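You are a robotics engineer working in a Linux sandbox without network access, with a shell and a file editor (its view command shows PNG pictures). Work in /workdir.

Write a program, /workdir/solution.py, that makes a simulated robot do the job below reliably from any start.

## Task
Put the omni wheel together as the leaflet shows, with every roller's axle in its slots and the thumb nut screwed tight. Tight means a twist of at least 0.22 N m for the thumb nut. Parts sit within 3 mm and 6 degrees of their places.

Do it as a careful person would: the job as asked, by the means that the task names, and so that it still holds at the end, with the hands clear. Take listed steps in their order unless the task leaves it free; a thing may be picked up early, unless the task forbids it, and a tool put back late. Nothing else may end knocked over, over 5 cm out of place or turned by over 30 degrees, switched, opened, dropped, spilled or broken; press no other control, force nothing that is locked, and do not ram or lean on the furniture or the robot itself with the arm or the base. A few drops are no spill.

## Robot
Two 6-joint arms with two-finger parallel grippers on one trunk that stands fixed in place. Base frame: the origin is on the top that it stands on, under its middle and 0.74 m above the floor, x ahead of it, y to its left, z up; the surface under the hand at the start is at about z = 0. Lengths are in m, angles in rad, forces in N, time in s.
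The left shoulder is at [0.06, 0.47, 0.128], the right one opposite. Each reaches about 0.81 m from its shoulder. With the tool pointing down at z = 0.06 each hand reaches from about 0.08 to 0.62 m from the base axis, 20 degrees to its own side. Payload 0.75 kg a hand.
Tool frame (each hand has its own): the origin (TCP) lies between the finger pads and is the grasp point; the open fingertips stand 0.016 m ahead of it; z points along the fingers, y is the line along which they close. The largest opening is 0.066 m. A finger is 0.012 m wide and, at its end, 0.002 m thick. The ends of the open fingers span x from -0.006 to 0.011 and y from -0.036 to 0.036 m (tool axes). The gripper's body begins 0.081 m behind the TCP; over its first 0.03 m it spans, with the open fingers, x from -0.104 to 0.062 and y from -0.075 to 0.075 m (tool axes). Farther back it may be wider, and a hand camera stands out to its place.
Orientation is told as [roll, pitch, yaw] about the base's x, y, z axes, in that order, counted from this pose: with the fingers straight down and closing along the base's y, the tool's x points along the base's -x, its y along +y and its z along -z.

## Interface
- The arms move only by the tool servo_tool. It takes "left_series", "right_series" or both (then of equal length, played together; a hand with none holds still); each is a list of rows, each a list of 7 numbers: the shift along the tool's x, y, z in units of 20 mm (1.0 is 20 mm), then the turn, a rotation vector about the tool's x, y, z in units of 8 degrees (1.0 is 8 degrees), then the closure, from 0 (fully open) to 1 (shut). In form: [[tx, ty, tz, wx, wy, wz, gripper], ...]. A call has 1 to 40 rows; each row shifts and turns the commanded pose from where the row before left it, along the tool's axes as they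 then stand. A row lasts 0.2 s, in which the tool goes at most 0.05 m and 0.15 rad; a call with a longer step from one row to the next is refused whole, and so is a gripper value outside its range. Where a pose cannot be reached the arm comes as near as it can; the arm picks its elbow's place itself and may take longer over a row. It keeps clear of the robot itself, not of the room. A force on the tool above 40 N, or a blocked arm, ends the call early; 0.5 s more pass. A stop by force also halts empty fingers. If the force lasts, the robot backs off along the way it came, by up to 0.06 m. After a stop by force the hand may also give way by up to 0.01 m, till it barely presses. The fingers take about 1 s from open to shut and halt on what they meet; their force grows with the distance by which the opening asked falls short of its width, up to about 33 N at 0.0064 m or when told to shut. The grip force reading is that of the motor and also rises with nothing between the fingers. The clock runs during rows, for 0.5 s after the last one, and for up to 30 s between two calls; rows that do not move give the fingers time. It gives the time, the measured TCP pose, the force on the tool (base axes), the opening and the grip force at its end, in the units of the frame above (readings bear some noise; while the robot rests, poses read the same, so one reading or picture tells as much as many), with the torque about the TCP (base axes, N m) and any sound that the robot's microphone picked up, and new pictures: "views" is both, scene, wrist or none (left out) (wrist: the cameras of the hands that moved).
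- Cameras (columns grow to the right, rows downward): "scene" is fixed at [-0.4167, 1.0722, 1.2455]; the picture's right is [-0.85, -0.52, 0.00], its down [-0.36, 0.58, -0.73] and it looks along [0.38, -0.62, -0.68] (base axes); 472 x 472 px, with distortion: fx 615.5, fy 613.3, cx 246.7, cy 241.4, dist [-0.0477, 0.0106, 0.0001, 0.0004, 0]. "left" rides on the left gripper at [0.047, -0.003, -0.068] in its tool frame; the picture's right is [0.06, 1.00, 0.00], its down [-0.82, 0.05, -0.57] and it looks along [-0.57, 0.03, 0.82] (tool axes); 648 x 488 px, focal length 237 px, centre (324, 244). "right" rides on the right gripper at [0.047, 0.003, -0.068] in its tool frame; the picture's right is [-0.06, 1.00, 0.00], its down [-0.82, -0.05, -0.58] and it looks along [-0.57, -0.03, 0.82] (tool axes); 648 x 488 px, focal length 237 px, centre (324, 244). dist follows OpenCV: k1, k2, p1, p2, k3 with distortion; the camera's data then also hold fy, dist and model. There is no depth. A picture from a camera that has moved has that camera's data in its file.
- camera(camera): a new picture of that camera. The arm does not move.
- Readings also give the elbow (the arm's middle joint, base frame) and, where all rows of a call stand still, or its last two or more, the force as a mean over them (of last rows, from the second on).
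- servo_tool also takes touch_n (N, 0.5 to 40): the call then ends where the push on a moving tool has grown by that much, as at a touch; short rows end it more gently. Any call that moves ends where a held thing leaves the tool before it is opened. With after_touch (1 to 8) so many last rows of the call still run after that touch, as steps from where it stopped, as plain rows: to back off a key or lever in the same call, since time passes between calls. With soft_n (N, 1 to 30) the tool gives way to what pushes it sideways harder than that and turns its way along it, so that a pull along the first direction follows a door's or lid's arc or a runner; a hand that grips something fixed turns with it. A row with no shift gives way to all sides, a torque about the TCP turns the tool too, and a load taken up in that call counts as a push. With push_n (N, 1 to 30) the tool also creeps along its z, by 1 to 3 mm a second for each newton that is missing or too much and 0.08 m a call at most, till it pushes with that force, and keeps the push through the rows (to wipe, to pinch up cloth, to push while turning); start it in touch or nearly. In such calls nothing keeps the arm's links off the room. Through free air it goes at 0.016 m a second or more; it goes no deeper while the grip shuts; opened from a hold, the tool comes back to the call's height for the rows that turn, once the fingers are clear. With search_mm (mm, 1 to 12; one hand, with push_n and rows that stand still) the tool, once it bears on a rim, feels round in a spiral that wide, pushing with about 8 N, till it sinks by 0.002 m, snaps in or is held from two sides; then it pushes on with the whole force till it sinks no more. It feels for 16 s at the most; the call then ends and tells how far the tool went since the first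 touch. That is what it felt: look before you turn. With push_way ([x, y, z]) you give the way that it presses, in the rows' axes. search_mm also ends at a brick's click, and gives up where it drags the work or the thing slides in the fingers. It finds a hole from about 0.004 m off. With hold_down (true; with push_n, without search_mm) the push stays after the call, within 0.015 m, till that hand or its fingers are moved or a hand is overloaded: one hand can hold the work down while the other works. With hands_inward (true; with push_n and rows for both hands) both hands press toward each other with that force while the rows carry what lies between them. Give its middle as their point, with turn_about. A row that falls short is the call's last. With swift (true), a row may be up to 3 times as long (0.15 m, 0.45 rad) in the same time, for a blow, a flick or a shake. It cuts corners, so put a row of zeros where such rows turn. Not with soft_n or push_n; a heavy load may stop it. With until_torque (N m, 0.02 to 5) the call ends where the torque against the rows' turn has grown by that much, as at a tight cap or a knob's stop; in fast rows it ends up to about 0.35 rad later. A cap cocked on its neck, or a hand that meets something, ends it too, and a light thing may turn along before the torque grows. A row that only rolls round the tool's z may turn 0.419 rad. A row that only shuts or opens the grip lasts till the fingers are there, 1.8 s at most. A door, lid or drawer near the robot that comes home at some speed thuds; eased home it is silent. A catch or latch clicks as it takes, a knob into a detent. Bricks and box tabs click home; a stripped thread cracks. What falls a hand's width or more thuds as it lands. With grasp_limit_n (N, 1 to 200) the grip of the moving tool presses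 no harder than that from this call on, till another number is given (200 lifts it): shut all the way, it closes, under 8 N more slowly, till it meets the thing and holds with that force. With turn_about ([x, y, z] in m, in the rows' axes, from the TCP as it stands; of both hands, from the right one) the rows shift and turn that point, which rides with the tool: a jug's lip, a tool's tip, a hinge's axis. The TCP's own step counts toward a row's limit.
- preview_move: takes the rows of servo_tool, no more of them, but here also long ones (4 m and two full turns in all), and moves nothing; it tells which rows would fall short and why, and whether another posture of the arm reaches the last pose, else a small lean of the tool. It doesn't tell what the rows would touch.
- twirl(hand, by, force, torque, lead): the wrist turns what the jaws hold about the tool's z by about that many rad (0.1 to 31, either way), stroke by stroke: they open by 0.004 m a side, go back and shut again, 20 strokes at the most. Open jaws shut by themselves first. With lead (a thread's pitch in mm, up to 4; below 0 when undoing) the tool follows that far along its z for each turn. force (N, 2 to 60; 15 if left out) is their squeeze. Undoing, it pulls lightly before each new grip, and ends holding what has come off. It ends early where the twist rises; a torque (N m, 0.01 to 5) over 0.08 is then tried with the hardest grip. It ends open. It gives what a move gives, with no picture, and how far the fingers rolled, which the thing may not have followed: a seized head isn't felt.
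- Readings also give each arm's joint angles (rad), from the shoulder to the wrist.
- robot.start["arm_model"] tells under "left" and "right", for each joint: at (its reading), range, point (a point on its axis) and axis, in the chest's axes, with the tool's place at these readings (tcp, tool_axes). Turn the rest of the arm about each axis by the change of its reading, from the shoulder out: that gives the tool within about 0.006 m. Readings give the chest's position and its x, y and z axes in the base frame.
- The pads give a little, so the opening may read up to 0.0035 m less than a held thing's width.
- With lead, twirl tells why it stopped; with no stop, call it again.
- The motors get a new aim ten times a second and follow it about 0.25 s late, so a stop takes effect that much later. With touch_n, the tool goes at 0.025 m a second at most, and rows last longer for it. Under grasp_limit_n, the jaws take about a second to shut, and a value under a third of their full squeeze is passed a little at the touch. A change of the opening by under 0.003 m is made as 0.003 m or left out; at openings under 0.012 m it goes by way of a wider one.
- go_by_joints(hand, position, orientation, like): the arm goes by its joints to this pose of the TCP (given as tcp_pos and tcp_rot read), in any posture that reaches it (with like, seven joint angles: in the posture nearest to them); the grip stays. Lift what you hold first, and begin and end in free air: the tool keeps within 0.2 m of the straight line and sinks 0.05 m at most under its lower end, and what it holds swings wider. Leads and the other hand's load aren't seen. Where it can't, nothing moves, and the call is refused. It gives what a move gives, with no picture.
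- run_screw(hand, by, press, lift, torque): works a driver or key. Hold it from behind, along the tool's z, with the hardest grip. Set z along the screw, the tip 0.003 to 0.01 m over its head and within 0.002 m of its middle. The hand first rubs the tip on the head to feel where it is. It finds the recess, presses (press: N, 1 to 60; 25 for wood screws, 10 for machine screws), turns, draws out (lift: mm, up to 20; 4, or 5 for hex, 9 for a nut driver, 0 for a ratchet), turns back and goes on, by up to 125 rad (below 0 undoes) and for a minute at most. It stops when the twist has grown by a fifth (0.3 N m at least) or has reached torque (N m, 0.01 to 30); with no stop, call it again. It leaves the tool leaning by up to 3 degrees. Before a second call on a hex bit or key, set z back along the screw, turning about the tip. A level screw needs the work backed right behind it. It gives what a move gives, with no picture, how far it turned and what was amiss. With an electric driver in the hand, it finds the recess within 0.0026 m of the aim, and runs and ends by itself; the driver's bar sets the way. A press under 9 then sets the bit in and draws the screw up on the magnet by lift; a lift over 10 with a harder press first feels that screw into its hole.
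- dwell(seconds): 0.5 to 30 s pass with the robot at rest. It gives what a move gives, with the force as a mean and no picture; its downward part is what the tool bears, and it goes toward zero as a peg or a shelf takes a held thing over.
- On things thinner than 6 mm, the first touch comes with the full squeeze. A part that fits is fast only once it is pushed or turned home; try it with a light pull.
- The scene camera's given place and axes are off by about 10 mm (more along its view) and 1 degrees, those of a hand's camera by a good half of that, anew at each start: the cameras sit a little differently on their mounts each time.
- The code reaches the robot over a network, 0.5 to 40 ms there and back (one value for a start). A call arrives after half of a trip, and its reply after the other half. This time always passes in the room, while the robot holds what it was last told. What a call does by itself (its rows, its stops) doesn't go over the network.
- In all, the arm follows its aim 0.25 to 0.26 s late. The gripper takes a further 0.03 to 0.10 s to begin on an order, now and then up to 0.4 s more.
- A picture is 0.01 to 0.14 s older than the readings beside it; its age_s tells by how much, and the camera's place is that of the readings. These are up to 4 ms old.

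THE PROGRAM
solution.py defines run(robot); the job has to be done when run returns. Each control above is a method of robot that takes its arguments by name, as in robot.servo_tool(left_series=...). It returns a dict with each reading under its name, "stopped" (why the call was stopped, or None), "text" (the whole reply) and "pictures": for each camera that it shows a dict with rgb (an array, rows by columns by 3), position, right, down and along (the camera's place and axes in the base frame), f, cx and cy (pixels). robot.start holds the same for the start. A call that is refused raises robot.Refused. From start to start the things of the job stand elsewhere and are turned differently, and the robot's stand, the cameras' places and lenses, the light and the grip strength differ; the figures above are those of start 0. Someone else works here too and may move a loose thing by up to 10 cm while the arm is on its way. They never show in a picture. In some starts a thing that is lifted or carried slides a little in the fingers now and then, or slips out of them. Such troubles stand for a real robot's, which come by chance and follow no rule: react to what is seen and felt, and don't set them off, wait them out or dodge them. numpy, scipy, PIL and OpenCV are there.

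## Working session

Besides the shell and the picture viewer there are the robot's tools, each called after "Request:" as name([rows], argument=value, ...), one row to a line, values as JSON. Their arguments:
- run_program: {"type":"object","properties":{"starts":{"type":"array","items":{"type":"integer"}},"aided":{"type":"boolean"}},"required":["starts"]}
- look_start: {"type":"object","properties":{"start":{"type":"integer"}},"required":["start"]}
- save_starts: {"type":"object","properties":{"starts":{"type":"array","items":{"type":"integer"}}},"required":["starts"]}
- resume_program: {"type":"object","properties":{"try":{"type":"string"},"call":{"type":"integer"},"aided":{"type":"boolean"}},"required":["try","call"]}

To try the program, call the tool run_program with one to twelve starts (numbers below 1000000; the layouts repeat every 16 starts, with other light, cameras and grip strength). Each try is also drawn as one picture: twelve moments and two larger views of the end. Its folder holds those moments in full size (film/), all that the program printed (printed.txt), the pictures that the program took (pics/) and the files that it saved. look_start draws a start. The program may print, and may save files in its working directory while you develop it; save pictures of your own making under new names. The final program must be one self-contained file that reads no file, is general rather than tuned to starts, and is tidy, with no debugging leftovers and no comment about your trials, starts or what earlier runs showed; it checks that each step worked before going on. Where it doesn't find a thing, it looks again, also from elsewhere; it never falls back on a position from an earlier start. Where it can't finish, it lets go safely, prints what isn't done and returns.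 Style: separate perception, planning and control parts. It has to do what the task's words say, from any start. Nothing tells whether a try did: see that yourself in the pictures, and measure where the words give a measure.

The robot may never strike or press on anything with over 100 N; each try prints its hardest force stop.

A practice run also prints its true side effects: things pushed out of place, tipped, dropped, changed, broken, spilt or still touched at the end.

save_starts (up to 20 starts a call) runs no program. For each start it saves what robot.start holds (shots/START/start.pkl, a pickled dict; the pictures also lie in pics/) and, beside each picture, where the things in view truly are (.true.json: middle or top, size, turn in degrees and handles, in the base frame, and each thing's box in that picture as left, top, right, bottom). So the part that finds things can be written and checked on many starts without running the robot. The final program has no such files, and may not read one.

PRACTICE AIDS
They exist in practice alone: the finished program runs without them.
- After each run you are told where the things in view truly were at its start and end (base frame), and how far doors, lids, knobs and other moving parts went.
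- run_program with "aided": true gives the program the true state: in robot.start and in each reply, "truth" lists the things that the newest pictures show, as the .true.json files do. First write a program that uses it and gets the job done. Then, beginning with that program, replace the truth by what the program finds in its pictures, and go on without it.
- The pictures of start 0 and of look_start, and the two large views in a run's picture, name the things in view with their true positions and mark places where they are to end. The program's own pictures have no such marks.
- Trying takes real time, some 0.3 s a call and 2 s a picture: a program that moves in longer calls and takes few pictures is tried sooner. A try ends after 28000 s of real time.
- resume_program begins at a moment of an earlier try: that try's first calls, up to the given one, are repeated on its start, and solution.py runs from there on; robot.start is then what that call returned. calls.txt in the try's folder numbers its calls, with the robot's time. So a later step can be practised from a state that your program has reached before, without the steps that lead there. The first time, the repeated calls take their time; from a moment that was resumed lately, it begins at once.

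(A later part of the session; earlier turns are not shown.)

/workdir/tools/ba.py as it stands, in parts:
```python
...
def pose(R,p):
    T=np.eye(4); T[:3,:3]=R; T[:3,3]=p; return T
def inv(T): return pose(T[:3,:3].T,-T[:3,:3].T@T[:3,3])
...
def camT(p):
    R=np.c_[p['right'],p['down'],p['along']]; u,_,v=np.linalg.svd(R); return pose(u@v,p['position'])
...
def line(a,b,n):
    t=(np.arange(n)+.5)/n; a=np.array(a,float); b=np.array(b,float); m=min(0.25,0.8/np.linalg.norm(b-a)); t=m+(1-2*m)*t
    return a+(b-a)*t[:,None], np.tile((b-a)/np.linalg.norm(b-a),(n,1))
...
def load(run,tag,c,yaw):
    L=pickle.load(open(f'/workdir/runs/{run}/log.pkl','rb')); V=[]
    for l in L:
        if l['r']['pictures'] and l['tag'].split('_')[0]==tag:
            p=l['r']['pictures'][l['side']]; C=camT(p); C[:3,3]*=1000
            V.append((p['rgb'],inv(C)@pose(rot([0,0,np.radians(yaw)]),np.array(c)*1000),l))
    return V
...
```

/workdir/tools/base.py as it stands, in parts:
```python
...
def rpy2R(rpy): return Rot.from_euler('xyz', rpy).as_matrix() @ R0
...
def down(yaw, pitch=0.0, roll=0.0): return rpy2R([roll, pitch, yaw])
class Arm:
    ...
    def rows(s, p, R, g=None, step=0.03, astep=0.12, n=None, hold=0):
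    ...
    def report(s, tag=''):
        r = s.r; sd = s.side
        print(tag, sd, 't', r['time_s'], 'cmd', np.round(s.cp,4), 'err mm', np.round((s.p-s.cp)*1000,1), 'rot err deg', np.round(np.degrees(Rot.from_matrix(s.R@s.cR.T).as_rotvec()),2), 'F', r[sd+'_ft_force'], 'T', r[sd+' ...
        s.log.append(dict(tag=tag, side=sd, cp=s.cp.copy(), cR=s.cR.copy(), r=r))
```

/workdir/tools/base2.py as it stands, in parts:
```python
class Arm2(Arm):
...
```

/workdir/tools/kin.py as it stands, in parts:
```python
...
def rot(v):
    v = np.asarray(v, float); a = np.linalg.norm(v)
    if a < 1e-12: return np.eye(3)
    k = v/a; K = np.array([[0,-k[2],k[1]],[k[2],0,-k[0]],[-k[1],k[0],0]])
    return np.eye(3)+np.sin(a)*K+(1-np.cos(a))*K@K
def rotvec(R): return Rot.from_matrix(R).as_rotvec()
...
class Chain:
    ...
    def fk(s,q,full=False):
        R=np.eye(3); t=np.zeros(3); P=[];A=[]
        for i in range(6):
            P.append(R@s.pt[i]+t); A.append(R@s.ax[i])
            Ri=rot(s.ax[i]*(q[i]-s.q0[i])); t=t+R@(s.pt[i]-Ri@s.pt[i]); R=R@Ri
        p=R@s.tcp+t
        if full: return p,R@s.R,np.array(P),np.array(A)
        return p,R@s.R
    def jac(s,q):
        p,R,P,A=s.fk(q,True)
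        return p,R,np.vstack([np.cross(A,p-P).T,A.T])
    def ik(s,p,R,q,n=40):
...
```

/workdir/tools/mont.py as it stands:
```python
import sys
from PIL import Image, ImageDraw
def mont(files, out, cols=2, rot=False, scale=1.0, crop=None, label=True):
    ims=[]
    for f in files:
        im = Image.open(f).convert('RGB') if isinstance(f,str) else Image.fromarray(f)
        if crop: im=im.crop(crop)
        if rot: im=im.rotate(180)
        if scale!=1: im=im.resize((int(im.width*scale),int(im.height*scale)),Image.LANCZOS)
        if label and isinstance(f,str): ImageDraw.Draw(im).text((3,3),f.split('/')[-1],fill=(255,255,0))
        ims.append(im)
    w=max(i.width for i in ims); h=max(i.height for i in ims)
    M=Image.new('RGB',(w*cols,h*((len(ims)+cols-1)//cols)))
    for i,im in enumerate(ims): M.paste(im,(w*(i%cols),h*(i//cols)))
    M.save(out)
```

View /workdir/view/a.png

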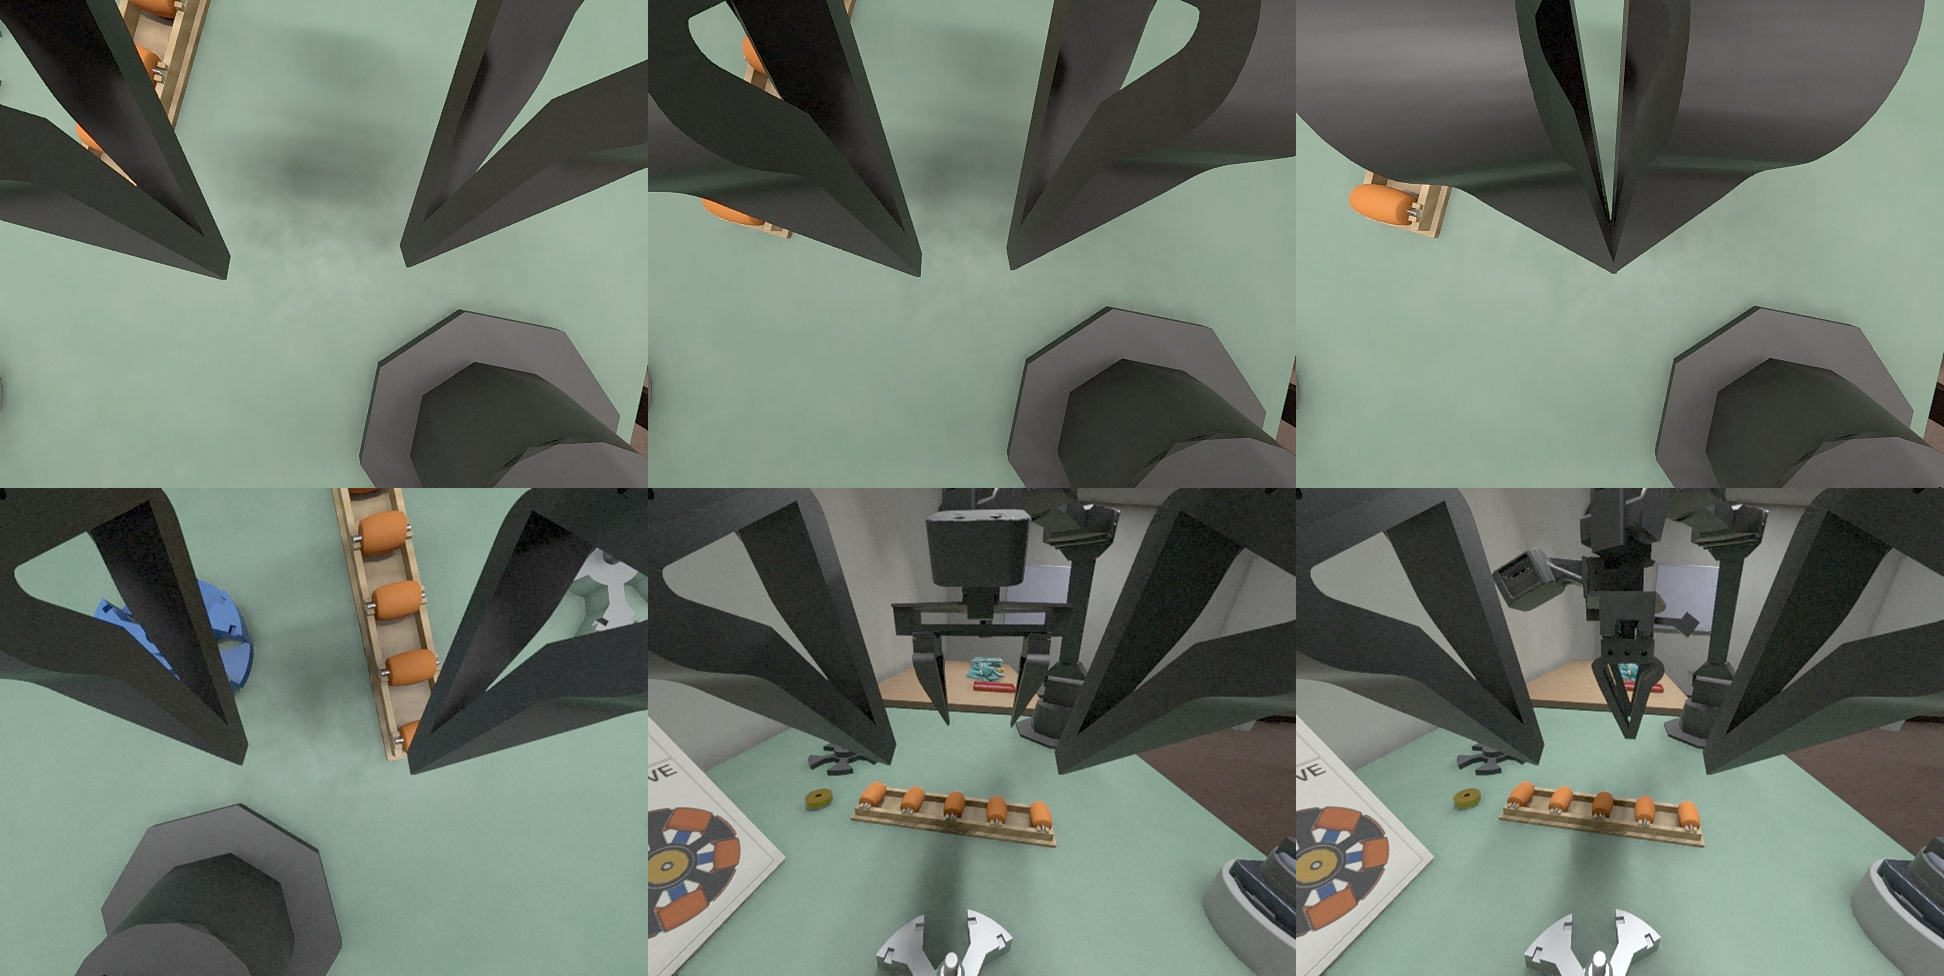

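```bash
cd /workdir/tools; cat > calib_test.py <<'EOF'
from ba import *
from base import rpy2R
from kin import *
np.set_printoptions(precision=2,suppress=True,linewidth=200)
S=pickle.load(open('../shots/2/start.pkl','rb')); ch=Chain(S['arm_model']['left'],np.array([0,0,.128]))
O=[]
for k,(name,c,yaw) in enumerate((('hub',[0.289,0.062,0],135),('blue',[0.313,0.443,0],-11))):
    P,T=pickle.load(open(f'/workdir/view/{name}fit.pkl','rb')); V=load('004_start2',name,c,yaw)
    for (a,T0,l),t in zip(V,T):
        r=l['r']; C=camT(r['pictures']['left']); Tt=pose(rpy2R(r['left_tcp_rot']),r['left_tcp_pos']); t=t.copy(); t[:3,3]/=1000
        O.append([k,C,Tt,t,l['qc']])
X0=inv(O[0][2])@O[0][1]; Xs=np.array([inv(o[2])@o[1] for o in O]); u,_,v=np.linalg.svd(Xs[:,:3,:3].mean(0)); X0=pose(u@v,Xs[:,:3,3].mean(0)); print(X0.round(4).tolist(),Xs[:,:3,3].std(0)*1000)
for o in O:
    Tt=o[1]@inv(X0); o.append(ch.ik(Tt[:3,3],Tt[:3,:3],o[4])[0])
def grav(q):
    p,R,P,A=ch.fk(q,True); pts=[(P[1]+P[2])/2,(P[2]+P[4])/2,P[4]*.55+p*.45]; m=[0.8,0.75,1.0]; first=[1,2,4]
    return np.array([sum(mm*np.cross(pt-P[j],[0,0,-9.81])@A[j] for pt,mm,f in zip(pts,m,first) if f>=j) for j in range(6)])
G=[grav(o[5]) for o in O]
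def res(x,use,show=False):
    x=x*use; r=[]
    for o,g in zip(O,G):
        p,R=ch.fk(o[5]+x[:6]+x[6:12]*g+x[24:30]*np.tanh(g/0.05)+x[30:36]*np.sin(o[5])+x[36:42]*np.cos(o[5])); W=pose(R,p)@X0@pose(rot(x[12:15]),x[15:18])@o[3]
        ob=x[18+3*o[0]:21+3*o[0]]; c=[[0.289,0.062],[0.313,0.443]][o[0]]; y=np.radians([135,-11-36][o[0]])
        e=np.r_[(W[:3,3]-[c[0]+ob[0],c[1]+ob[1],0])*1000,np.degrees(W[:2,2])*3,3*((np.degrees(np.arctan2(W[1,0],W[0,0])-y-ob[2])+36)%72-36)]
        r.append(e)
    r=np.array(r)
    if show: print(' rms mm',r[:,:3].std(0),'deg',r[:,3:].std(0)/3); print('  off deg',np.degrees(x[:6]),'comp',np.degrees(x[6:12]),'he',np.degrees(x[12:15]),x[15:18]*1000,'obj',x[18:24]*1000,'bl',np.degrees(x[24:30]),'sin',np.degrees(x[30:]))
    return np.r_[r.ravel(),x*5,x[[18,19,21,22]]*300]
for name,idx in (('he+obj',range(12,24)),('+offsets',[*range(6),*range(12,24)]),('+compliance',range(24)),('+backlash',range(30)),('+sin',range(42))):
    use=np.zeros(42); use[list(idx)]=1; s=least_squares(res,np.zeros(42),args=(use,)); print(name); res(s.x,use,True)
EOF
python3 calib_test.py
```

```text
[[0.0595, -0.8168, -0.5738, 0.0469], [0.9982, 0.0487, 0.0343, -0.0028], [-0.0, -0.5749, 0.8183, -0.0689], [0.0, 0.0, 0.0, 1.0]] [0.33 0.27 0.15]
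he+obj
 rms mm [1.36 2.05 1.91] deg [0.47 0.74 0.3 ]
  off deg [ 0.  0.  0.  0. -0.  0.] comp [-0.  0. -0.  0. -0.  0.] he [-0.37 -0.74  0.22] [ 2.18 -2.46 -0.26] obj [-3.91 -7.78 -1.7   2.68 -1.53 -2.86] bl [ 0. -0. -0.  0. -0. -0.] sin [ 0.  0.  0.  0. -0.  0. -0.  0. -0.  0. -0.  0.]
+offsets
 rms mm [0.14 0.14 0.19] deg [0.05 0.04 0.02]
  off deg [-0.72 -0.15  0.24 -0.05  1.69 -0.29] comp [ 0.  0. -0. -0.  0. -0.] he [-0.34 -0.56 -0.05] [ 2.01 -3.02 -1.29] obj [-3.62  4.11 11.34 -6.92  2.82  9.93] bl [0. 0. 0. 0. 0. 0.] sin [0. 0. 0. 0. 0. 0. 0. 0. 0. 0. 0. 0.]
+compliance
 rms mm [0.13 0.15 0.18] deg [0.06 0.04 0.02]
  off deg [-0.72 -0.01  0.13 -0.05  1.75 -0.29] comp [ 0.   -0.01 -0.01  0.04  0.12 -0.  ] he [-0.36 -0.56 -0.04] [ 2.01 -3.15 -1.08] obj [-3.41  3.74 11.25 -6.49  2.77  9.81] bl [0. 0. 0. 0. 0. 0.] sin [ 0.  0.  0.  0.  0.  0.  0.  0.  0.  0. -0.  0.]
+backlash
 rms mm [0.13 0.15 0.18] deg [0.06 0.04 0.02]
  off deg [-0.72 -0.    0.06 -0.05  1.76 -0.29] comp [-0.   -0.01 -0.    0.1   0.09  0.  ] he [-0.36 -0.56 -0.04] [ 2.02 -3.16 -1.07] obj [-3.4   3.73 11.22 -6.47  2.77  9.79] bl [-0.   -0.    0.06 -0.01  0.01  0.  ] sin [0. 0. 0. 0. 0. 0. 0. 0. 0. 0. 0. 0.]
+sin
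 rms mm [0.13 0.13 0.19] deg [0.07 0.04 0.03]
  off deg [-0.63 -0.11  0.16 -0.19  1.89 -0.29] comp [-0.    0.07 -0.07  0.83  0.27  0.  ] he [-0.36 -0.56 -0.04] [ 2.02 -2.83 -1.51] obj [-2.94  3.55 11.9  -6.4   2.18  7.45] bl [-0.   -0.11  0.16  0.    0.02 -0.  ] sin [-0.19 -0.51  0.05  0.64 -0.13 -0.02  0.07 -0.12 -0.09  0.14 -0.34 -0.  ]
```

```bash
cd /workdir/tools; cat > fric2.py <<'EOF'
from ba import *
from base import rpy2R
from kin import *
np.set_printoptions(precision=3,suppress=True,linewidth=200)
S=pickle.load(open('../shots/2/start.pkl','rb'))
def grav(ch,q):
    p,R,P,A=ch.fk(q,True); pts=[(P[1]+P[2])/2,(P[2]+P[4])/2,P[4]*.55+p*.45]; m=[0.8,0.75,1.0]; first=[1,2,4]
    return np.array([sum(mm*np.cross(pt-P[j],[0,0,-9.81])@A[j] for pt,mm,f in zip(pts,m,first) if f>=j) for j in range(6)])
for run,tags in (('005_start2',('tri','dwell','dither')),('004_start2',None)):
  for sd in ('left','right'):
    ch=Chain(S['arm_model'][sd],np.array([0,0,.128])); E=[];TT=[];G=[]
    for l in pickle.load(open(f'../runs/{run}/log.pkl','rb')):
        if l['side']==sd and (tags is None or l['tag'] in tags):
            r=l['r']; q,_=ch.ik(np.array(r[sd+'_tcp_pos']),rpy2R(r[sd+'_tcp_rot']),l['qc'])
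            J=ch.jac(q)[2]; E.append(l['qc']-q); TT.append(-J.T@np.r_[r[sd+'_ft_force'],r[sd+'_ft_torque']]); G.append(grav(ch,q))
    if not E: continue
    E,TT,G=map(np.array,(E,TT,G)); print(run,sd,len(E))
    for j in range(6):
        A=np.c_[E[:,j],np.ones(len(E))]; k=np.linalg.lstsq(A,TT[:,j],rcond=None)[0]; res=TT[:,j]-A@k
        A2=np.c_[A,G[:,j]]; k2=np.linalg.lstsq(A2,TT[:,j],rcond=None)[0]
        print('  j',j,'kp %.1f centre %.1f mrad noise %.3f Nm = %.1f mrad'%(k[0],-k[1]/k[0]*1000,res.std(),res.std()/k[0]*1000),'with grav',k2,(TT[:,j]-A2@k2).std().round(3),'range e',E[:,j].min().round(4),E[:,j].max().round(4),'g',G[:,j].min().round(1),G[:,j].max().round(1))
EOF
python3 fric2.py
```

```text
005_start2 left 55
  j 0 kp 94.5 centre -0.1 mrad noise 0.257 Nm = 2.7 mrad with grav [94.458  0.007  0.   ] 0.257 range e -0.0039 0.0028 g 0.0 0.0
  j 1 kp -51.5 centre -24.8 mrad noise 1.447 Nm = -28.1 mrad with grav [-50.2   -57.832   6.999] 1.387 range e -0.0391 0.0124 g 8.0 8.2
  j 2 kp 515.5 centre 3.1 mrad noise 2.693 Nm = 5.2 mrad with grav [ 544.383 -256.528   63.711] 2.574 range e -0.0159 0.0155 g 4.0 4.0
  j 3 kp 45.5 centre 7.4 mrad noise 0.141 Nm = 3.1 mrad with grav [45.092 -0.334 -0.394] 0.141 range e 0.0019 0.0157 g -0.0 0.0
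  j 4 kp -396.6 centre -3.7 mrad noise 2.376 Nm = -6.0 mrad with grav [-417.441   -0.4     69.957] 2.153 range e -0.0141 0.0099 g -0.0 0.0
  j 5 kp 5.4 centre -3.1 mrad noise 0.034 Nm = 6.3 mrad with grav [5.423 0.017 0.   ] 0.034 range e -0.0121 0.005 g 0.0 0.0
004_start2 left 68
  j 0 kp 31.0 centre -0.5 mrad noise 0.446 Nm = 14.4 mrad with grav [30.986  0.015  0.   ] 0.446 range e -0.0064 0.0079 g 0.0 0.0
  j 1 kp 30.9 centre 22.2 mrad noise 1.511 Nm = 48.8 mrad with grav [25.52   0.403 -0.22 ] 1.449 range e -0.0362 0.0139 g 0.8 8.6
  j 2 kp 301.2 centre -3.2 mrad noise 2.447 Nm = 8.1 mrad with grav [301.237   0.963   0.002] 2.447 range e -0.0223 0.0178 g 3.2 4.2
  j 3 kp -4.8 centre 0.3 mrad noise 0.243 Nm = -50.6 mrad with grav [-4.989  0.002  0.049] 0.243 range e -0.0159 0.0177 g -0.4 0.4
  j 4 kp -81.5 centre 6.6 mrad noise 2.040 Nm = -25.0 mrad with grav [-76.929   0.556   1.331] 2.03 range e -0.0137 0.0198 g -0.4 0.4
  j 5 kp 1.2 centre 2.5 mrad noise 0.035 Nm = 28.6 mrad with grav [ 1.218 -0.003  0.   ] 0.035 range e -0.0132 0.0133 g 0.0 0.0
004_start2 right 33
  j 0 kp -5.3 centre 12.1 mrad noise 0.681 Nm = -128.7 mrad with grav [-5.295  0.064  0.   ] 0.681 range e -0.0026 0.0132 g 0.0 0.0
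  j 1 kp 3.0 centre 600.7 mrad noise 1.829 Nm = 616.7 mrad with grav [ 5.933  1.865 -0.444] 1.727 range e -0.0327 0.0105 g 3.6 10.0
  j 2 kp 244.5 centre 2.8 mrad noise 3.683 Nm = 15.1 mrad with grav [177.643 101.469 -25.719] 3.248 range e -0.017 0.012 g 3.8 4.2
  j 3 kp -8.2 centre -14.9 mrad noise 0.218 Nm = -26.6 mrad with grav [-6.402 -0.097 -0.146] 0.217 range e -0.0227 -0.0048 g -0.4 0.4
  j 4 kp -65.8 centre -8.1 mrad noise 3.084 Nm = -46.8 mrad with grav [-66.661  -0.652   3.248] 3.058 range e -0.0113 0.013 g -0.0 0.4
  j 5 kp -0.1 centre -108.4 mrad noise 0.037 Nm = -306.7 mrad with grav [-0.12  -0.013  0.   ] 0.037 range e -0.0038 0.0164 g 0.0 0.0
```

```bash
cd /workdir/tools; sed -e 's/Tt=o\[1\]@inv(X0); o.append/Tt=o[2]; o.append/' calib_test.py > /tmp/c2.py; cp /tmp/c2.py c2.py; python3 c2.py | grep -A1 -E "offsets|compl"; python3 -c "
from ba import *
from base import rpy2R
np.set_printoptions(precision=2,suppress=True,linewidth=200)
for run in ('004_start2','005_start2'):
  n=0
  for l in pickle.load(open(f'../runs/{run}/log.pkl','rb')):
    r=l['r']
    if r['pictures'] and l['side']=='left':
        n+=1
        if n>12: break
        C=camT(r['pictures']['left']); Tt=pose(rpy2R(r['left_tcp_rot']),r['left_tcp_pos']); X=inv(Tt)@C
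        print(l['tag'],X[:3,3]*1000,np.degrees(rotvec(X[:3,:3])),r['left_tcp_rot'],r['pictures']['left']['age_s'],(C[:3,3]-(Tt@[0.047,-0.003,-0.0688,1])[:3])*1000)
"
```

```text
+offsets
 rms mm [0.15 0.16 0.23] deg [0.06 0.06 0.04]
--
+compliance
 rms mm [0.16 0.15 0.2 ] deg [0.08 0.06 0.04]
hub [ 46.61  -2.72 -69.1 ] [-28.19 -26.38  83.65] [-0.028, -0.018, 2.824] 0.038 [-0.45 -0.16  0.3 ]
hub_near [ 46.57  -2.73 -68.93] [-28.15 -26.46  83.61] [-0.009, -0.145, 2.824] 0.026 [-0.47 -0.13  0.19]
hub [ 46.57  -2.68 -68.88] [-28.06 -26.53  83.64] [-0.026, 0.019, -2.263] 0.016 [-0.02 -0.54  0.06]
hub [ 46.43  -2.64 -68.72] [-28.05 -26.51  83.57] [-0.028, -0.442, -2.252] 0.017 [-0.07 -0.66  0.16]
hub_near [ 46.79  -2.75 -69.04] [-28.04 -26.56  83.65] [0.012, -0.147, -2.26] 0.042 [ 0.08 -0.29  0.27]
hub [ 47.    -3.26 -68.92] [-28.01 -26.49  83.62] [0.007, 0.0, -1.061] 0.032 [-0.23 -0.12  0.12]
hub [ 46.58  -2.97 -68.62] [-28.   -26.53  83.63] [0.009, -0.429, -1.063] 0.022 [ 0.25 -0.38  0.01]
hub_near [ 46.53  -3.02 -69.28] [-27.93 -26.51  83.63] [0.011, -0.152, -1.056] 0.024 [ 0.17 -0.35  0.55]
hub [ 47.38  -2.91 -68.89] [-27.99 -26.39  83.68] [0.003, -0.01, 0.136] 0.014 [-0.39  0.04  0.08]
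hub [ 47.1   -3.03 -68.86] [-28.03 -26.37  83.67] [0.031, -0.457, 0.131] 0.038 [-0.11 -0.05  0.01]
hub_near [ 47.07  -3.   -69.04] [-28.05 -26.35  83.6 ] [0.003, -0.166, 0.141] 0.016 [-0.1  -0.01  0.22]
hub [ 47.36  -2.61 -68.94] [-28.21 -26.32  83.68] [0.013, -0.031, 1.332] 0.04 [-0.47 -0.26  0.13]
tri [ 47.08  -3.06 -68.9 ] [-27.98 -26.5   83.61] [0.007, -0.01, -1.051] 0.027 [-0.09  0.04  0.1 ]
tri [ 46.76  -2.98 -68.8 ] [-27.91 -26.51  83.61] [-0.012, 0.021, -1.045] 0.043 [ 0.14 -0.2  -0.  ]
tri [ 47.31  -3.16 -68.81] [-28.03 -26.47  83.63] [-0.028, 0.042, -1.038] 0.016 [-0.29  0.19  0.03]
tri [ 46.56  -2.85 -68.87] [-27.96 -26.5   83.63] [-0.022, 0.035, -1.037] 0.032 [ 0.35 -0.31  0.05]
tri [ 46.95  -2.94 -68.77] [-27.96 -26.59  83.63] [-0.01, 0.035, -1.042] 0.014 [ 0.08 -0.01 -0.03]
tri [ 46.88  -3.1  -68.74] [-27.97 -26.48  83.64] [0.005, 0.03, -1.052] 0.04 [-0.03 -0.15 -0.06]
tri [ 46.66  -3.29 -68.7 ] [-28.04 -26.52  83.65] [0.01, 0.027, -1.059] 0.032 [-0.08 -0.44 -0.11]
tri [ 46.72  -3.14 -68.84] [-28.03 -26.45  83.66] [0.022, 0.014, -1.066] 0.035 [ 0.01 -0.31  0.03]
tri [ 46.94  -2.79 -68.75] [-27.92 -26.54  83.65] [0.037, 0.0, -1.073] 0.028 [ 0.21  0.05 -0.04]
tri [ 46.62  -3.21 -68.94] [-27.96 -26.52  83.59] [0.044, -0.007, -1.08] 0.044 [-0.01 -0.44  0.13]
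tri [ 46.88  -3.09 -68.87] [-27.99 -26.53  83.69] [0.038, 0.0, -1.078] 0.037 [-0.02 -0.15  0.06]
tri [ 46.8   -3.14 -69.02] [-28.02 -26.47  83.58] [0.028, 0.002, -1.074] 0.043 [-0.04 -0.25  0.22]
```

```bash
cd /workdir; cat tools/base.py tools/kin.py tools/base2.py > solution.py; cat >> solution.py <<'EOF'
def meas(A,r):
    return A.ch.ik(np.array(r[A.side+'_tcp_pos']),rpy2R(r[A.side+'_tcp_rot']),A.qc)[0]
def run(robot):
    log = []; D=[]
    L, Rr = Arm2(robot,'left',log), Arm2(robot,'right',log)
    ds=np.array([3,21,11,6,8,8])*1e-3
    try:
        for pl in ([0.36,0.17,0.16],[0.3,0.32,0.16]):
            for A,sg in ((L,1),(Rr,-1)):
                p=np.array(pl)*[1,sg,1]
                if pl[1]<0.2: p=np.array([0.33,0.11*sg,0.16])
                R=down(0)
                A.r=robot.go_by_joints(hand=A.side,position=list(p),orientation=[0,0,0]); A.cp,A.cR=p,R; A.qc=A.ch.ik(p,R,A.qc)[0]
                A.report('gbj'); print((A.qc-meas(A,A.r))*1000); 
            print(A.r['text'][-500:])
            r=robot.dwell(seconds=4)
            for a in np.arange(0,1.5,0.2):
                for s in (1,1,-1,-1):
                    kw={}; rec={}
                    for A in (L,Rr):
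                        q=meas(A,r); A.qc=q+np.array([0,-0.015 if pl[1]<0.2 else -0.01,0,0,0,0])+s*a*ds
                        kw[A.side+'_series']=A.rows(*A.ch.fk(A.qc),n=1,hold=4); rec[A.side]=[q,A.qc.copy()]
                    t0=r['time_s']; r=robot.servo_tool(**kw)
                    for A in (L,Rr): D.append((A.side,pl[1],*rec[A.side],meas(A,r),r['time_s']-t0))
    finally:
        pickle.dump(D, open('D.pkl','wb'))
EOF
```

```text
(no output)
```

Request:
run_program(starts=[0,2,5], aided=true)

```text
start 0: the program ran to its end; ended at 111 s after 70 calls; force stops 0; side effects: none; picture: runs/006_start0/film.png
truly, at the start (base frame, m): wheel hub middle [0.317, -0.014, 0.042], turned -173.0 degrees; blue hub plate middle [0.287, 0.349, 0.021], turned 148.0 degrees; black hub plate middle [0.08, -0.213, 0.012], turned -62.0 degrees; roller middle [0.214, 0.187, 0.021], turned 4.0 degrees; roller middle [0.272, 0.191, 0.021], turned 4.0 degrees; roller middle [0.329, 0.194, 0.021], turned 4.0 degrees; roller middle [0.388, 0.198, 0.021], turned -176.0 degrees; roller middle [0.446, 0.201, 0.021], turned -176.0 degrees; roller middle [0.215, -0.169, 0.021], turned 2.0 degrees; roller middle [0.273, -0.167, 0.021], turned 2.0 degrees; roller middle [0.331, -0.164, 0.021], turned 2.0 degrees; roller middle [0.39, -0.162, 0.021], turned -178.0 degrees; roller middle [0.448, -0.16, 0.021], turned -178.0 degrees; thumb nut middle [0.32, -0.253, 0.007], turned -168.0 degrees; roller holder middle [0.33, 0.194, 0.011], turned -86.0 degrees; roller holder middle [0.331, -0.164, 0.011], turned -88.0 degrees
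truly, at the end (base frame, m): wheel hub middle [0.317, -0.014, 0.042], turned -173.0 degrees; blue hub plate middle [0.287, 0.349, 0.021], turned 148.0 degrees; black hub plate middle [0.08, -0.213, 0.012], turned -62.0 degrees; roller middle [0.272, 0.191, 0.021], turned 4.0 degrees; roller middle [0.329, 0.194, 0.021], turned 4.0 degrees; roller middle [0.388, 0.198, 0.021], turned -176.0 degrees; roller middle [0.446, 0.201, 0.021], turned -176.0 degrees; roller middle [0.215, -0.169, 0.021], turned 2.0 degrees; roller middle [0.273, -0.167, 0.021], turned 2.0 degrees; roller middle [0.331, -0.164, 0.021], turned 2.0 degrees; roller middle [0.39, -0.162, 0.021], turned -178.0 degrees; roller middle [0.448, -0.16, 0.021], turned -178.0 degrees; thumb nut middle [0.32, -0.253, 0.007], turned -168.0 degrees; roller holder middle [0.33, 0.194, 0.011], turned -86.0 degrees; roller holder middle [0.331, -0.164, 0.011], turned -88.0 degrees
gbj left t 1.0 cmd [0.33 0.11 0.16] err mm [ 1.5  1.7 -0.8] rot err deg [ 0.52  0.11 -0.  ] F [2.7, -2.6, 6.2] T [0.3, 0.16, -0.04] w 0.0661 0.0 stop None
[ 3.23727989 -4.64536454  4.31024683  3.85135859 -8.0547244   2.82310202]
gbj right t 2.0 cmd [ 0.33 -0.11  0.16] err mm [ 0.7 -1.1  0.4] rot err deg [-0.    0.11  0.23] F [2.4, 3.4, 6.7] T [-0.19, 0.18, 0.0] w 0.0661 0.1 stop None
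[ 3.41881734  0.9229686  -0.05323104 -1.59708994 -2.08664296  7.5950494 ]
joint angles: [0.925, 0.33, 0.0, 1.356, -0.003, 1.464, 0.927]
left_elbow: [0.1519, 0.347, 0.3931]
right_tcp_pos: [0.3307, -0.1111, 0.1604]
right_tcp_rot: [0.0, 0.002, 0.004]
right_ft_force: [2.4, 3.4, 6.7]
right_ft_torque: [-0.19, 0.18, 0.0]
right_gripper_width: 0.0661
right_finger_force: 0.1
right_joint angles: [0.923, 0.323, 0.0, 1.36, 0.002, 1.461, 0.92]
right_elbow: [0.151, -0.349, 0.394]
chest position: [0.0001, -0.0001, 0.128]
chest axes: [[1.0, 0.0, 0.0], [0.0, 1.0, 0.0], [0.0, 0.0, 1.0]]
gbj left t 56.3 cmd [0.3  0.32 0.16] err mm [ 0.5 -1.2 -7.2] rot err deg [ 0.8   1.32 -0.12] F [9.3, -6.8, 3.3] T [0.28, 0.25, 0.0] w 0.0661 0.0 stop None
[ -2.42301999 -27.51274467   2.08185424  -0.33280533  -1.49228301
  -0.17650246]
gbj right t 57.7 cmd [ 0.3  -0.32  0.16] err mm [ 1.1  1.9 -7.1] rot err deg [-1.03  1.26  0.01] F [11.1, 7.9, 3.9] T [-0.24, 0.19, -0.02] w 0.0661 0.1 stop None
[ -6.01551985 -31.14293773   6.04719795   3.54192206  -3.11854003
  -6.73141222]
les: [0.56, -0.197, 0.0, 2.042, 0.0, 1.321, 0.56]
left_elbow: [0.06, 0.47, 0.4339]
right_tcp_pos: [0.3011, -0.3181, 0.1529]
right_tcp_rot: [-0.018, 0.022, 0.0]
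right_ft_force: [11.1, 7.9, 3.9]
right_ft_torque: [-0.24, 0.19, -0.02]
right_gripper_width: 0.0661
right_finger_force: 0.1
right_joint angles: [0.564, -0.19, 0.0, 2.035, -0.003, 1.326, 0.562]
right_elbow: [0.062, -0.469, 0.4341]
chest position: [0.0001, -0.0001, 0.128]
chest axes: [[1.0, -0.0001, 0.0], [0.0001, 1.0, 0.0], [0.0, 0.0, 1.0]]

start 2: the program ran to its end; ended at 112 s after 70 calls; force stops 0; side effects: none; picture: runs/006_start2/film.png
truly, at the start (base frame, m): wheel hub middle [0.289, 0.062, 0.042], turned 135.0 degrees; blue hub plate middle [0.313, 0.443, 0.021], turned -11.0 degrees; black hub plate middle [0.525, -0.273, 0.012], turned -2.0 degrees; roller middle [0.182, 0.255, 0.021], turned -3.0 degrees; roller middle [0.24, 0.252, 0.021], turned -3.0 degrees; roller middle [0.297, 0.249, 0.021], turned -3.0 degrees; roller middle [0.356, 0.245, 0.021], turned 177.0 degrees; roller middle [0.414, 0.242, 0.021], turned 177.0 degrees; roller middle [0.187, -0.119, 0.021], turned -5.0 degrees; roller middle [0.245, -0.124, 0.021], turned -5.0 degrees; roller middle [0.303, -0.129, 0.021], turned -5.0 degrees; roller middle [0.361, -0.134, 0.021], turned 175.0 degrees; roller middle [0.419, -0.14, 0.021], turned 175.0 degrees; thumb nut middle [0.499, -0.141, 0.007], turned 8.0 degrees; roller holder middle [0.303, -0.129, 0.011], turned -95.0 degrees; roller holder middle [0.298, 0.249, 0.011], turned -93.0 degrees
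truly, at the end (base frame, m): wheel hub middle [0.289, 0.062, 0.042], turned 135.0 degrees; blue hub plate middle [0.313, 0.443, 0.021], turned -11.0 degrees; black hub plate middle [0.525, -0.273, 0.012], turned -2.0 degrees; roller middle [0.182, 0.255, 0.021], turned -3.0 degrees; roller middle [0.24, 0.252, 0.021], turned -3.0 degrees; roller middle [0.297, 0.249, 0.021], turned -3.0 degrees; roller middle [0.356, 0.245, 0.021], turned 177.0 degrees; roller middle [0.414, 0.242, 0.021], turned 177.0 degrees; roller middle [0.187, -0.119, 0.021], turned -5.0 degrees; roller middle [0.245, -0.124, 0.021], turned -5.0 degrees; roller middle [0.303, -0.129, 0.021], turned -5.0 degrees; roller middle [0.361, -0.134, 0.021], turned 175.0 degrees; roller middle [0.419, -0.14, 0.021], turned 175.0 degrees; thumb nut middle [0.499, -0.141, 0.007], turned 8.0 degrees; roller holder middle [0.298, 0.249, 0.011], turned -93.0 degrees; roller holder middle [0.303, -0.129, 0.011], turned -95.0 degrees
gbj left t 1.2 cmd [0.33 0.11 0.16] err mm [-1.8  5.3 -5.7] rot err deg [ 1.09  0.63 -0.12] F [-10.8, 13.2, -3.4] T [0.38, 0.22, -0.03] w 0.0659 0.1 stop None
[  2.69802221   0.90139384 -20.67098762   2.72576224  -2.02031729
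   4.47095115]
gbj right t 2.6 cmd [ 0.33 -0.11  0.16] err mm [ -1.    1.8 -18.2] rot err deg [-2.01  1.49  0.03] F [10.7, 17.3, 2.9] T [-0.23, 0.21, -0.05] w 0.0659 0.0 stop None
[-4.18531534e+00 -4.23742089e+01  2.97108964e+00  3.39575229e-02
 -4.19175784e+00 -3.73757542e+00]
nt angles: [0.927, 0.325, 0.0, 1.377, -0.003, 1.459, 0.925]
left_elbow: [0.1509, 0.3479, 0.393]
right_tcp_pos: [0.329, -0.1082, 0.1418]
right_tcp_rot: [-0.035, 0.026, 0.0]
right_ft_force: [10.7, 17.3, 2.9]
right_ft_torque: [-0.23, 0.21, -0.05]
right_gripper_width: 0.0659
right_finger_force: 0.0
right_joint angles: [0.932, 0.367, 0.0, 1.356, 0.0, 1.463, 0.93]
right_elbow: [0.157, -0.339, 0.3871]
chest position: [-0.0001, -0.0, 0.128]
chest axes: [[1.0, 0.0, 0.0], [0.0, 1.0, 0.0], [0.0, 0.0, 1.0]]
gbj left t 57.1 cmd [0.3  0.32 0.16] err mm [ 1.2 -0.9 -6.4] rot err deg [ 1.09  1.43 -0.01] F [11.6, -9.0, 4.7] T [0.36, 0.33, -0.02] w 0.0659 0.1 stop None
[ -2.40897621 -31.05285542   8.31730245   2.87620784  -8.53901253
  -2.90435885]
gbj right t 58.5 cmd [ 0.3  -0.32  0.16] err mm [ 0.2  1.1 -7.1] rot err deg [-1.09  1.49  0.13] F [9.1, 8.2, 2.8] T [-0.22, 0.2, 0.01] w 0.0659 0.0 stop None
[ -4.50383574 -29.83683753   4.65191447   2.32653227  -6.93624259
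  -2.85438843]
s: [0.56, -0.192, 0.0, 2.037, -0.002, 1.328, 0.56]
left_elbow: [0.061, 0.469, 0.434]
right_tcp_pos: [0.3002, -0.3189, 0.1529]
right_tcp_rot: [-0.019, 0.026, 0.002]
right_ft_force: [9.1, 8.2, 2.8]
right_ft_torque: [-0.22, 0.2, 0.01]
right_gripper_width: 0.0659
right_finger_force: 0.0
right_joint angles: [0.564, -0.19, 0.0, 2.035, -0.002, 1.33, 0.562]
right_elbow: [0.0619, -0.4691, 0.4339]
chest position: [-0.0001, -0.0, 0.128]
chest axes: [[1.0, -0.0001, 0.0], [0.0001, 1.0, 0.0], [0.0, 0.0, 1.0]]

start 5: the program ran to its end; ended at 113 s after 70 calls; force stops 0; side effects: none; picture: runs/006_start5/film.png
truly, at the start (base frame, m): wheel hub middle [0.324, 0.035, 0.042], turned 171.0 degrees; blue hub plate middle [0.234, 0.404, 0.021], turned 28.0 degrees; black hub plate middle [0.37, -0.349, 0.012], turned -61.0 degrees; roller middle [0.211, 0.187, 0.021], turned 9.0 degrees; roller middle [0.268, 0.196, 0.021], turned 9.0 degrees; roller middle [0.326, 0.205, 0.021], turned 9.0 degrees; roller middle [0.384, 0.214, 0.021], turned -171.0 degrees; roller middle [0.441, 0.224, 0.021], turned -171.0 degrees; roller middle [0.226, -0.117, 0.021], turned -1.0 degrees; roller middle [0.284, -0.118, 0.021], turned -1.0 degrees; roller middle [0.342, -0.119, 0.021], turned -1.0 degrees; roller middle [0.4, -0.12, 0.021], turned 179.0 degrees; roller middle [0.458, -0.121, 0.021], turned 179.0 degrees; thumb nut middle [0.071, -0.094, 0.007], turned -46.0 degrees; roller holder middle [0.342, -0.119, 0.011], turned -91.0 degrees; roller holder middle [0.326, 0.205, 0.011], turned -81.0 degrees
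truly, at the end (base frame, m): wheel hub middle [0.324, 0.035, 0.042], turned 171.0 degrees; blue hub plate middle [0.234, 0.404, 0.021], turned 28.0 degrees; black hub plate middle [0.37, -0.349, 0.012], turned -61.0 degrees; roller middle [0.211, 0.187, 0.021], turned 9.0 degrees; roller middle [0.268, 0.196, 0.021], turned 9.0 degrees; roller middle [0.326, 0.205, 0.021], turned 9.0 degrees; roller middle [0.384, 0.214, 0.021], turned -171.0 degrees; roller middle [0.441, 0.224, 0.021], turned -171.0 degrees; roller middle [0.226, -0.117, 0.021], turned -1.0 degrees; roller middle [0.284, -0.118, 0.021], turned -1.0 degrees; roller middle [0.342, -0.119, 0.021], turned -1.0 degrees; roller middle [0.4, -0.12, 0.021], turned 179.0 degrees; roller middle [0.458, -0.121, 0.021], turned 179.0 degrees; thumb nut middle [0.071, -0.094, 0.007], turned -46.0 degrees; roller holder middle [0.326, 0.205, 0.011], turned -81.0 degrees; roller holder middle [0.342, -0.119, 0.011], turned -91.0 degrees
gbj left t 1.1 cmd [0.33 0.11 0.16] err mm [-2.3  4.2 -5. ] rot err deg [ 0.97  0.8  -0.12] F [-9.4, 12.0, -3.2] T [0.19, 0.25, -0.02] w 0.066 0.1 stop None
[  1.93575505  -0.94402372 -15.53161105  -0.90870443  -5.5306581
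   4.15813472]
gbj right t 2.2 cmd [ 0.33 -0.11  0.16] err mm [  2.   -0.1 -17.3] rot err deg [-1.89  1.49  0.08] F [14.2, 16.8, 2.8] T [-0.32, 0.18, 0.04] w 0.066 0.0 stop None
[  4.01845634 -41.7497974    5.08469763  -0.76913324  -5.34027831
   5.54259275]
joint angles: [0.927, 0.328, 0.0, 1.374, 0.002, 1.463, 0.923]
left_elbow: [0.152, 0.348, 0.393]
right_tcp_pos: [0.332, -0.1101, 0.1427]
right_tcp_rot: [-0.033, 0.026, 0.001]
right_ft_force: [14.2, 16.8, 2.8]
right_ft_torque: [-0.32, 0.18, 0.04]
right_gripper_width: 0.066
right_finger_force: 0.0
right_joint angles: [0.923, 0.367, 0.0, 1.354, 0.0, 1.464, 0.922]
right_elbow: [0.158, -0.34, 0.3869]
chest position: [-0.0001, -0.0, 0.128]
chest axes: [[1.0, 0.0, 0.0], [0.0, 1.0, 0.0], [0.0, 0.0, 1.0]]
gbj left t 57.6 cmd [0.3  0.32 0.16] err mm [-0.3 -1.7 -7. ] rot err deg [0.97 1.38 0.16] F [9.2, -8.2, 1.5] T [0.11, 0.32, 0.08] w 0.066 0.0 stop None
[ -6.64287827 -27.59975514   2.81406017   1.4622101   -4.58582908
  -9.81657767]
gbj right t 59.0 cmd [ 0.3  -0.32  0.16] err mm [ 0.   1.1 -6.2] rot err deg [-0.98  1.26  0.13] F [10.8, 8.2, 4.0] T [-0.27, 0.3, -0.03] w 0.066 0.1 stop None
[ -5.17649271 -25.53021352   3.54268743   2.76007562  -5.68457065
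  -3.69560902]
nt angles: [0.562, -0.195, 0.0, 2.04, -0.002, 1.326, 0.56]
left_elbow: [0.0599, 0.4699, 0.4342]
right_tcp_pos: [0.3, -0.3189, 0.1538]
right_tcp_rot: [-0.017, 0.022, 0.002]
right_ft_force: [10.8, 8.2, 4.0]
right_ft_torque: [-0.27, 0.3, -0.03]
right_gripper_width: 0.066
right_finger_force: 0.1
right_joint angles: [0.564, -0.194, 0.0, 2.037, -0.003, 1.328, 0.564]
right_elbow: [0.06, -0.47, 0.4341]
chest position: [-0.0001, -0.0, 0.128]
chest axes: [[1.0, 0.0, 0.0], [0.0, 1.0, 0.0], [0.0, 0.0, 1.0]]
```

```bash
cd /workdir; ls runs; python3 -c "import matplotlib; print(matplotlib.__version__)"
```

```text
002_start1
003_start1
004_start2
005_start2
006_start0
006_start2
006_start5Traceback (most recent call last):
  File "<string>", line 1, in <module>
    import matplotlib; print(matplotlib.__version__)
    ^^^^^^^^^^^^^^^^^
ModuleNotFoundError: No module named 'matplotlib'
```

```bash
cd /workdir/tools; ls -l --time-style=full-iso ../runs/006*/film.png ../runs/006*/printed.txt | awk '{print $7,$9}'; cat > plot.py <<'EOF'
import numpy as np, cv2
COL=[(220,0,0),(0,140,0),(0,0,220),(200,120,0),(150,0,150),(0,150,150),(90,90,90)]
def panel(series,title='',w=420,h=300,xl=None,yl=None,lines=False):
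    im=np.full((h,w,3),255,np.uint8); X=np.concatenate([np.ravel(s[0]) for s in series]); Y=np.concatenate([np.ravel(s[1]) for s in series])
    xl=xl or (X.min(),X.max()); yl=yl or (Y.min(),Y.max())
    f=lambda x,y:(int(35+(x-xl[0])/(xl[1]-xl[0]+1e-12)*(w-45)),int(h-20-(y-yl[0])/(yl[1]-yl[0]+1e-12)*(h-35)))
    def ticks(a,b):
        s=10**np.floor(np.log10((b-a)/4+1e-12)); s*=[k for k in (1,2,5,10) if (b-a)/(s*k)<9][0]; return np.arange(np.ceil(a/s),b/s+1e-9)*s
    for t in ticks(*xl): cv2.line(im,f(t,yl[0]),f(t,yl[1]),(150,)*3 if t==0 else (225,)*3); cv2.putText(im,'%g'%round(t,6),(f(t,0)[0]-8,h-5),0,.35,(0,0,0))
    for t in ticks(*yl): cv2.line(im,f(xl[0],t),f(xl[1],t),(150,)*3 if t==0 else (225,)*3); cv2.putText(im,'%g'%round(t,6),(2,f(0,t)[1]+3),0,.35,(0,0,0))
    for i,s in enumerate(series):
        P=[f(x,y) for x,y in zip(s[0],s[1])]
        for p in P: cv2.circle(im,p,2,COL[i%7],-1)
        if lines:
            for a,b in zip(P,P[1:]): cv2.line(im,a,b,COL[i%7])
    cv2.putText(im,title,(40,12),0,.45,(0,0,0)); return im
EOF
python3 -c "
import pickle,numpy as np
from plot import *; from mont import mont
D=[d for s in (0,2,5) for d in pickle.load(open(f'../runs/006_start{s}/D.pkl','rb'))]
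print(np.mean([d[5] for d in D]))
ims=[]
for j in range(6):
    S=[]
    for pl in (0.17,0.32):
      for sd in ('left','right'):
        d=[x for x in D if x[0]==sd and x[1]==pl]
        S.append(([1000*(x[3]-x[2])[j] for x in d],[1000*(x[4]-x[2])[j] for x in d]))
    ims.append(panel(S,f'joint {j}: move vs (cmd-q) mrad',560,400))
mont(ims,'../view/a.png',3)
"
```

```text
00:00:00.000000000 ../runs/006_start0/film.png
02:55:03.570794706 ../runs/006_start0/printed.txt
00:00:00.000000000 ../runs/006_start2/film.png
02:55:04.178794679 ../runs/006_start2/printed.txt
00:00:00.000000000 ../runs/006_start5/film.png
02:55:03.846794694 ../runs/006_start5/printed.txt
1.5265625
```

View /workdir/view/a.png

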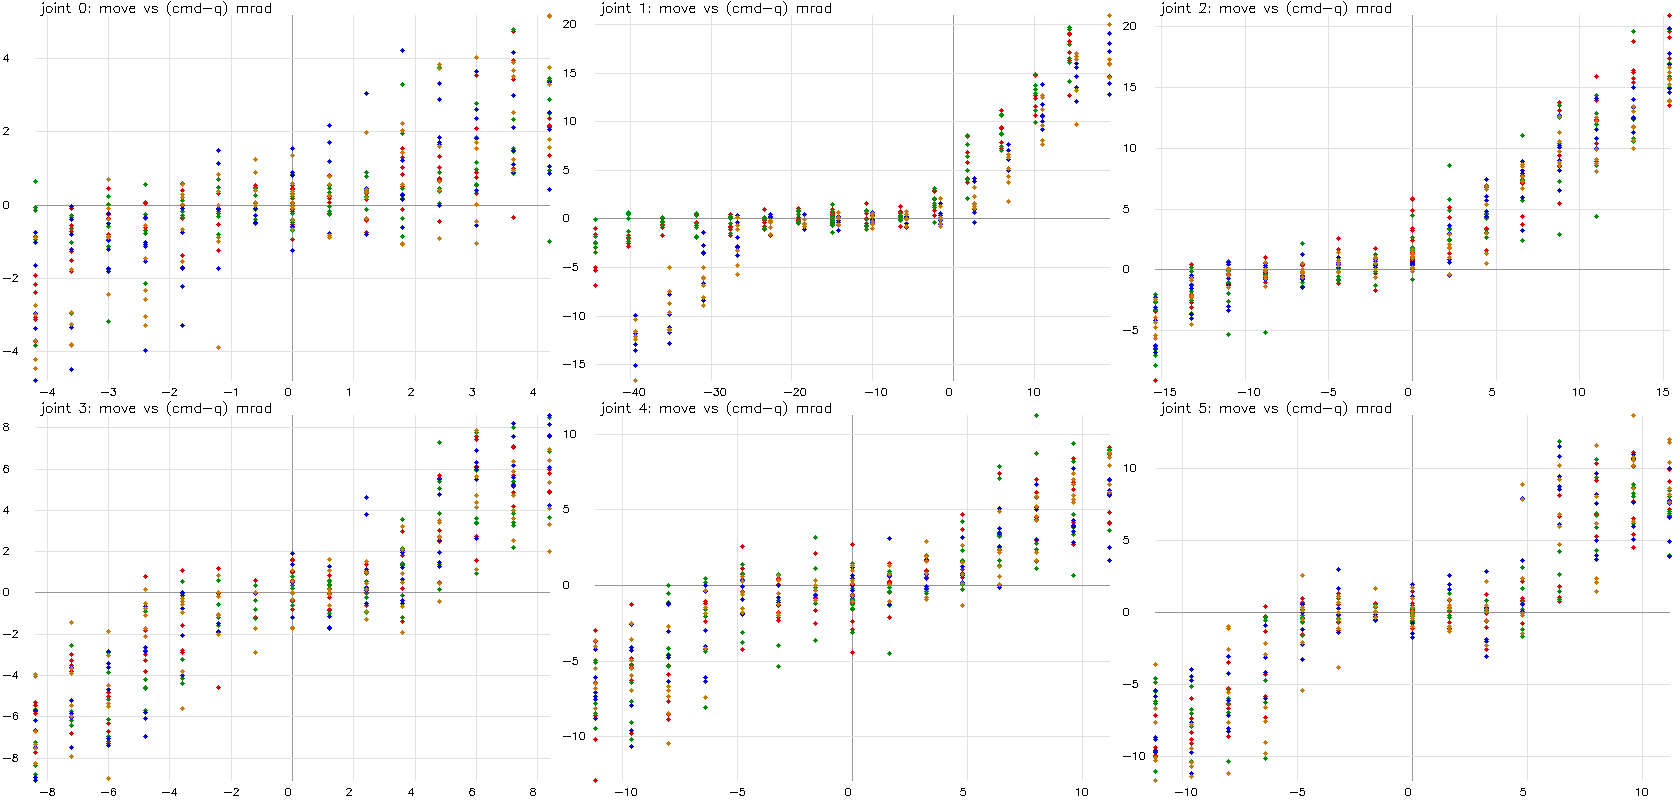

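```bash
cd /workdir/tools; python3 -c "
import pickle,numpy as np,cv2
from mont import mont
L=pickle.load(open('../runs/005_start2/log.pkl','rb'))
F=[(l['r']['pictures'][l['side']]['rgb'],l['r'][l['side']+'_gripper_width']) for l in L if l['tag']=='fing' and l['side']=='left']
print([f[1] for f in F])
def g(f):
    f=(255*(f/255.)**.5).astype(np.uint8)[150:]; f=cv2.resize(f,None,fx=1.5,fy=1.5,interpolation=cv2.INTER_CUBIC)
    for x in range(0,648,50): cv2.line(f,(int(x*1.5),0),(int(x*1.5),8),(255,0,0)); cv2.putText(f,str(x),(int(x*1.5)-10,20),0,.4,(255,0,0))
    for y in range(150,488,50): cv2.line(f,(0,int((y-150)*1.5)),(8,int((y-150)*1.5)),(255,0,0)); cv2.putText(f,str(y),(10,int((y-150)*1.5)+4),0,.4,(255,0,0))
    return f
mont([g(F[i][0]) for i in (0,1,2,3)],'../view/a.png',2)
"
```

```text
[0.0659, 0.0499, 0.033, 0.016, 0.0, 0.033, 0.0659]
```

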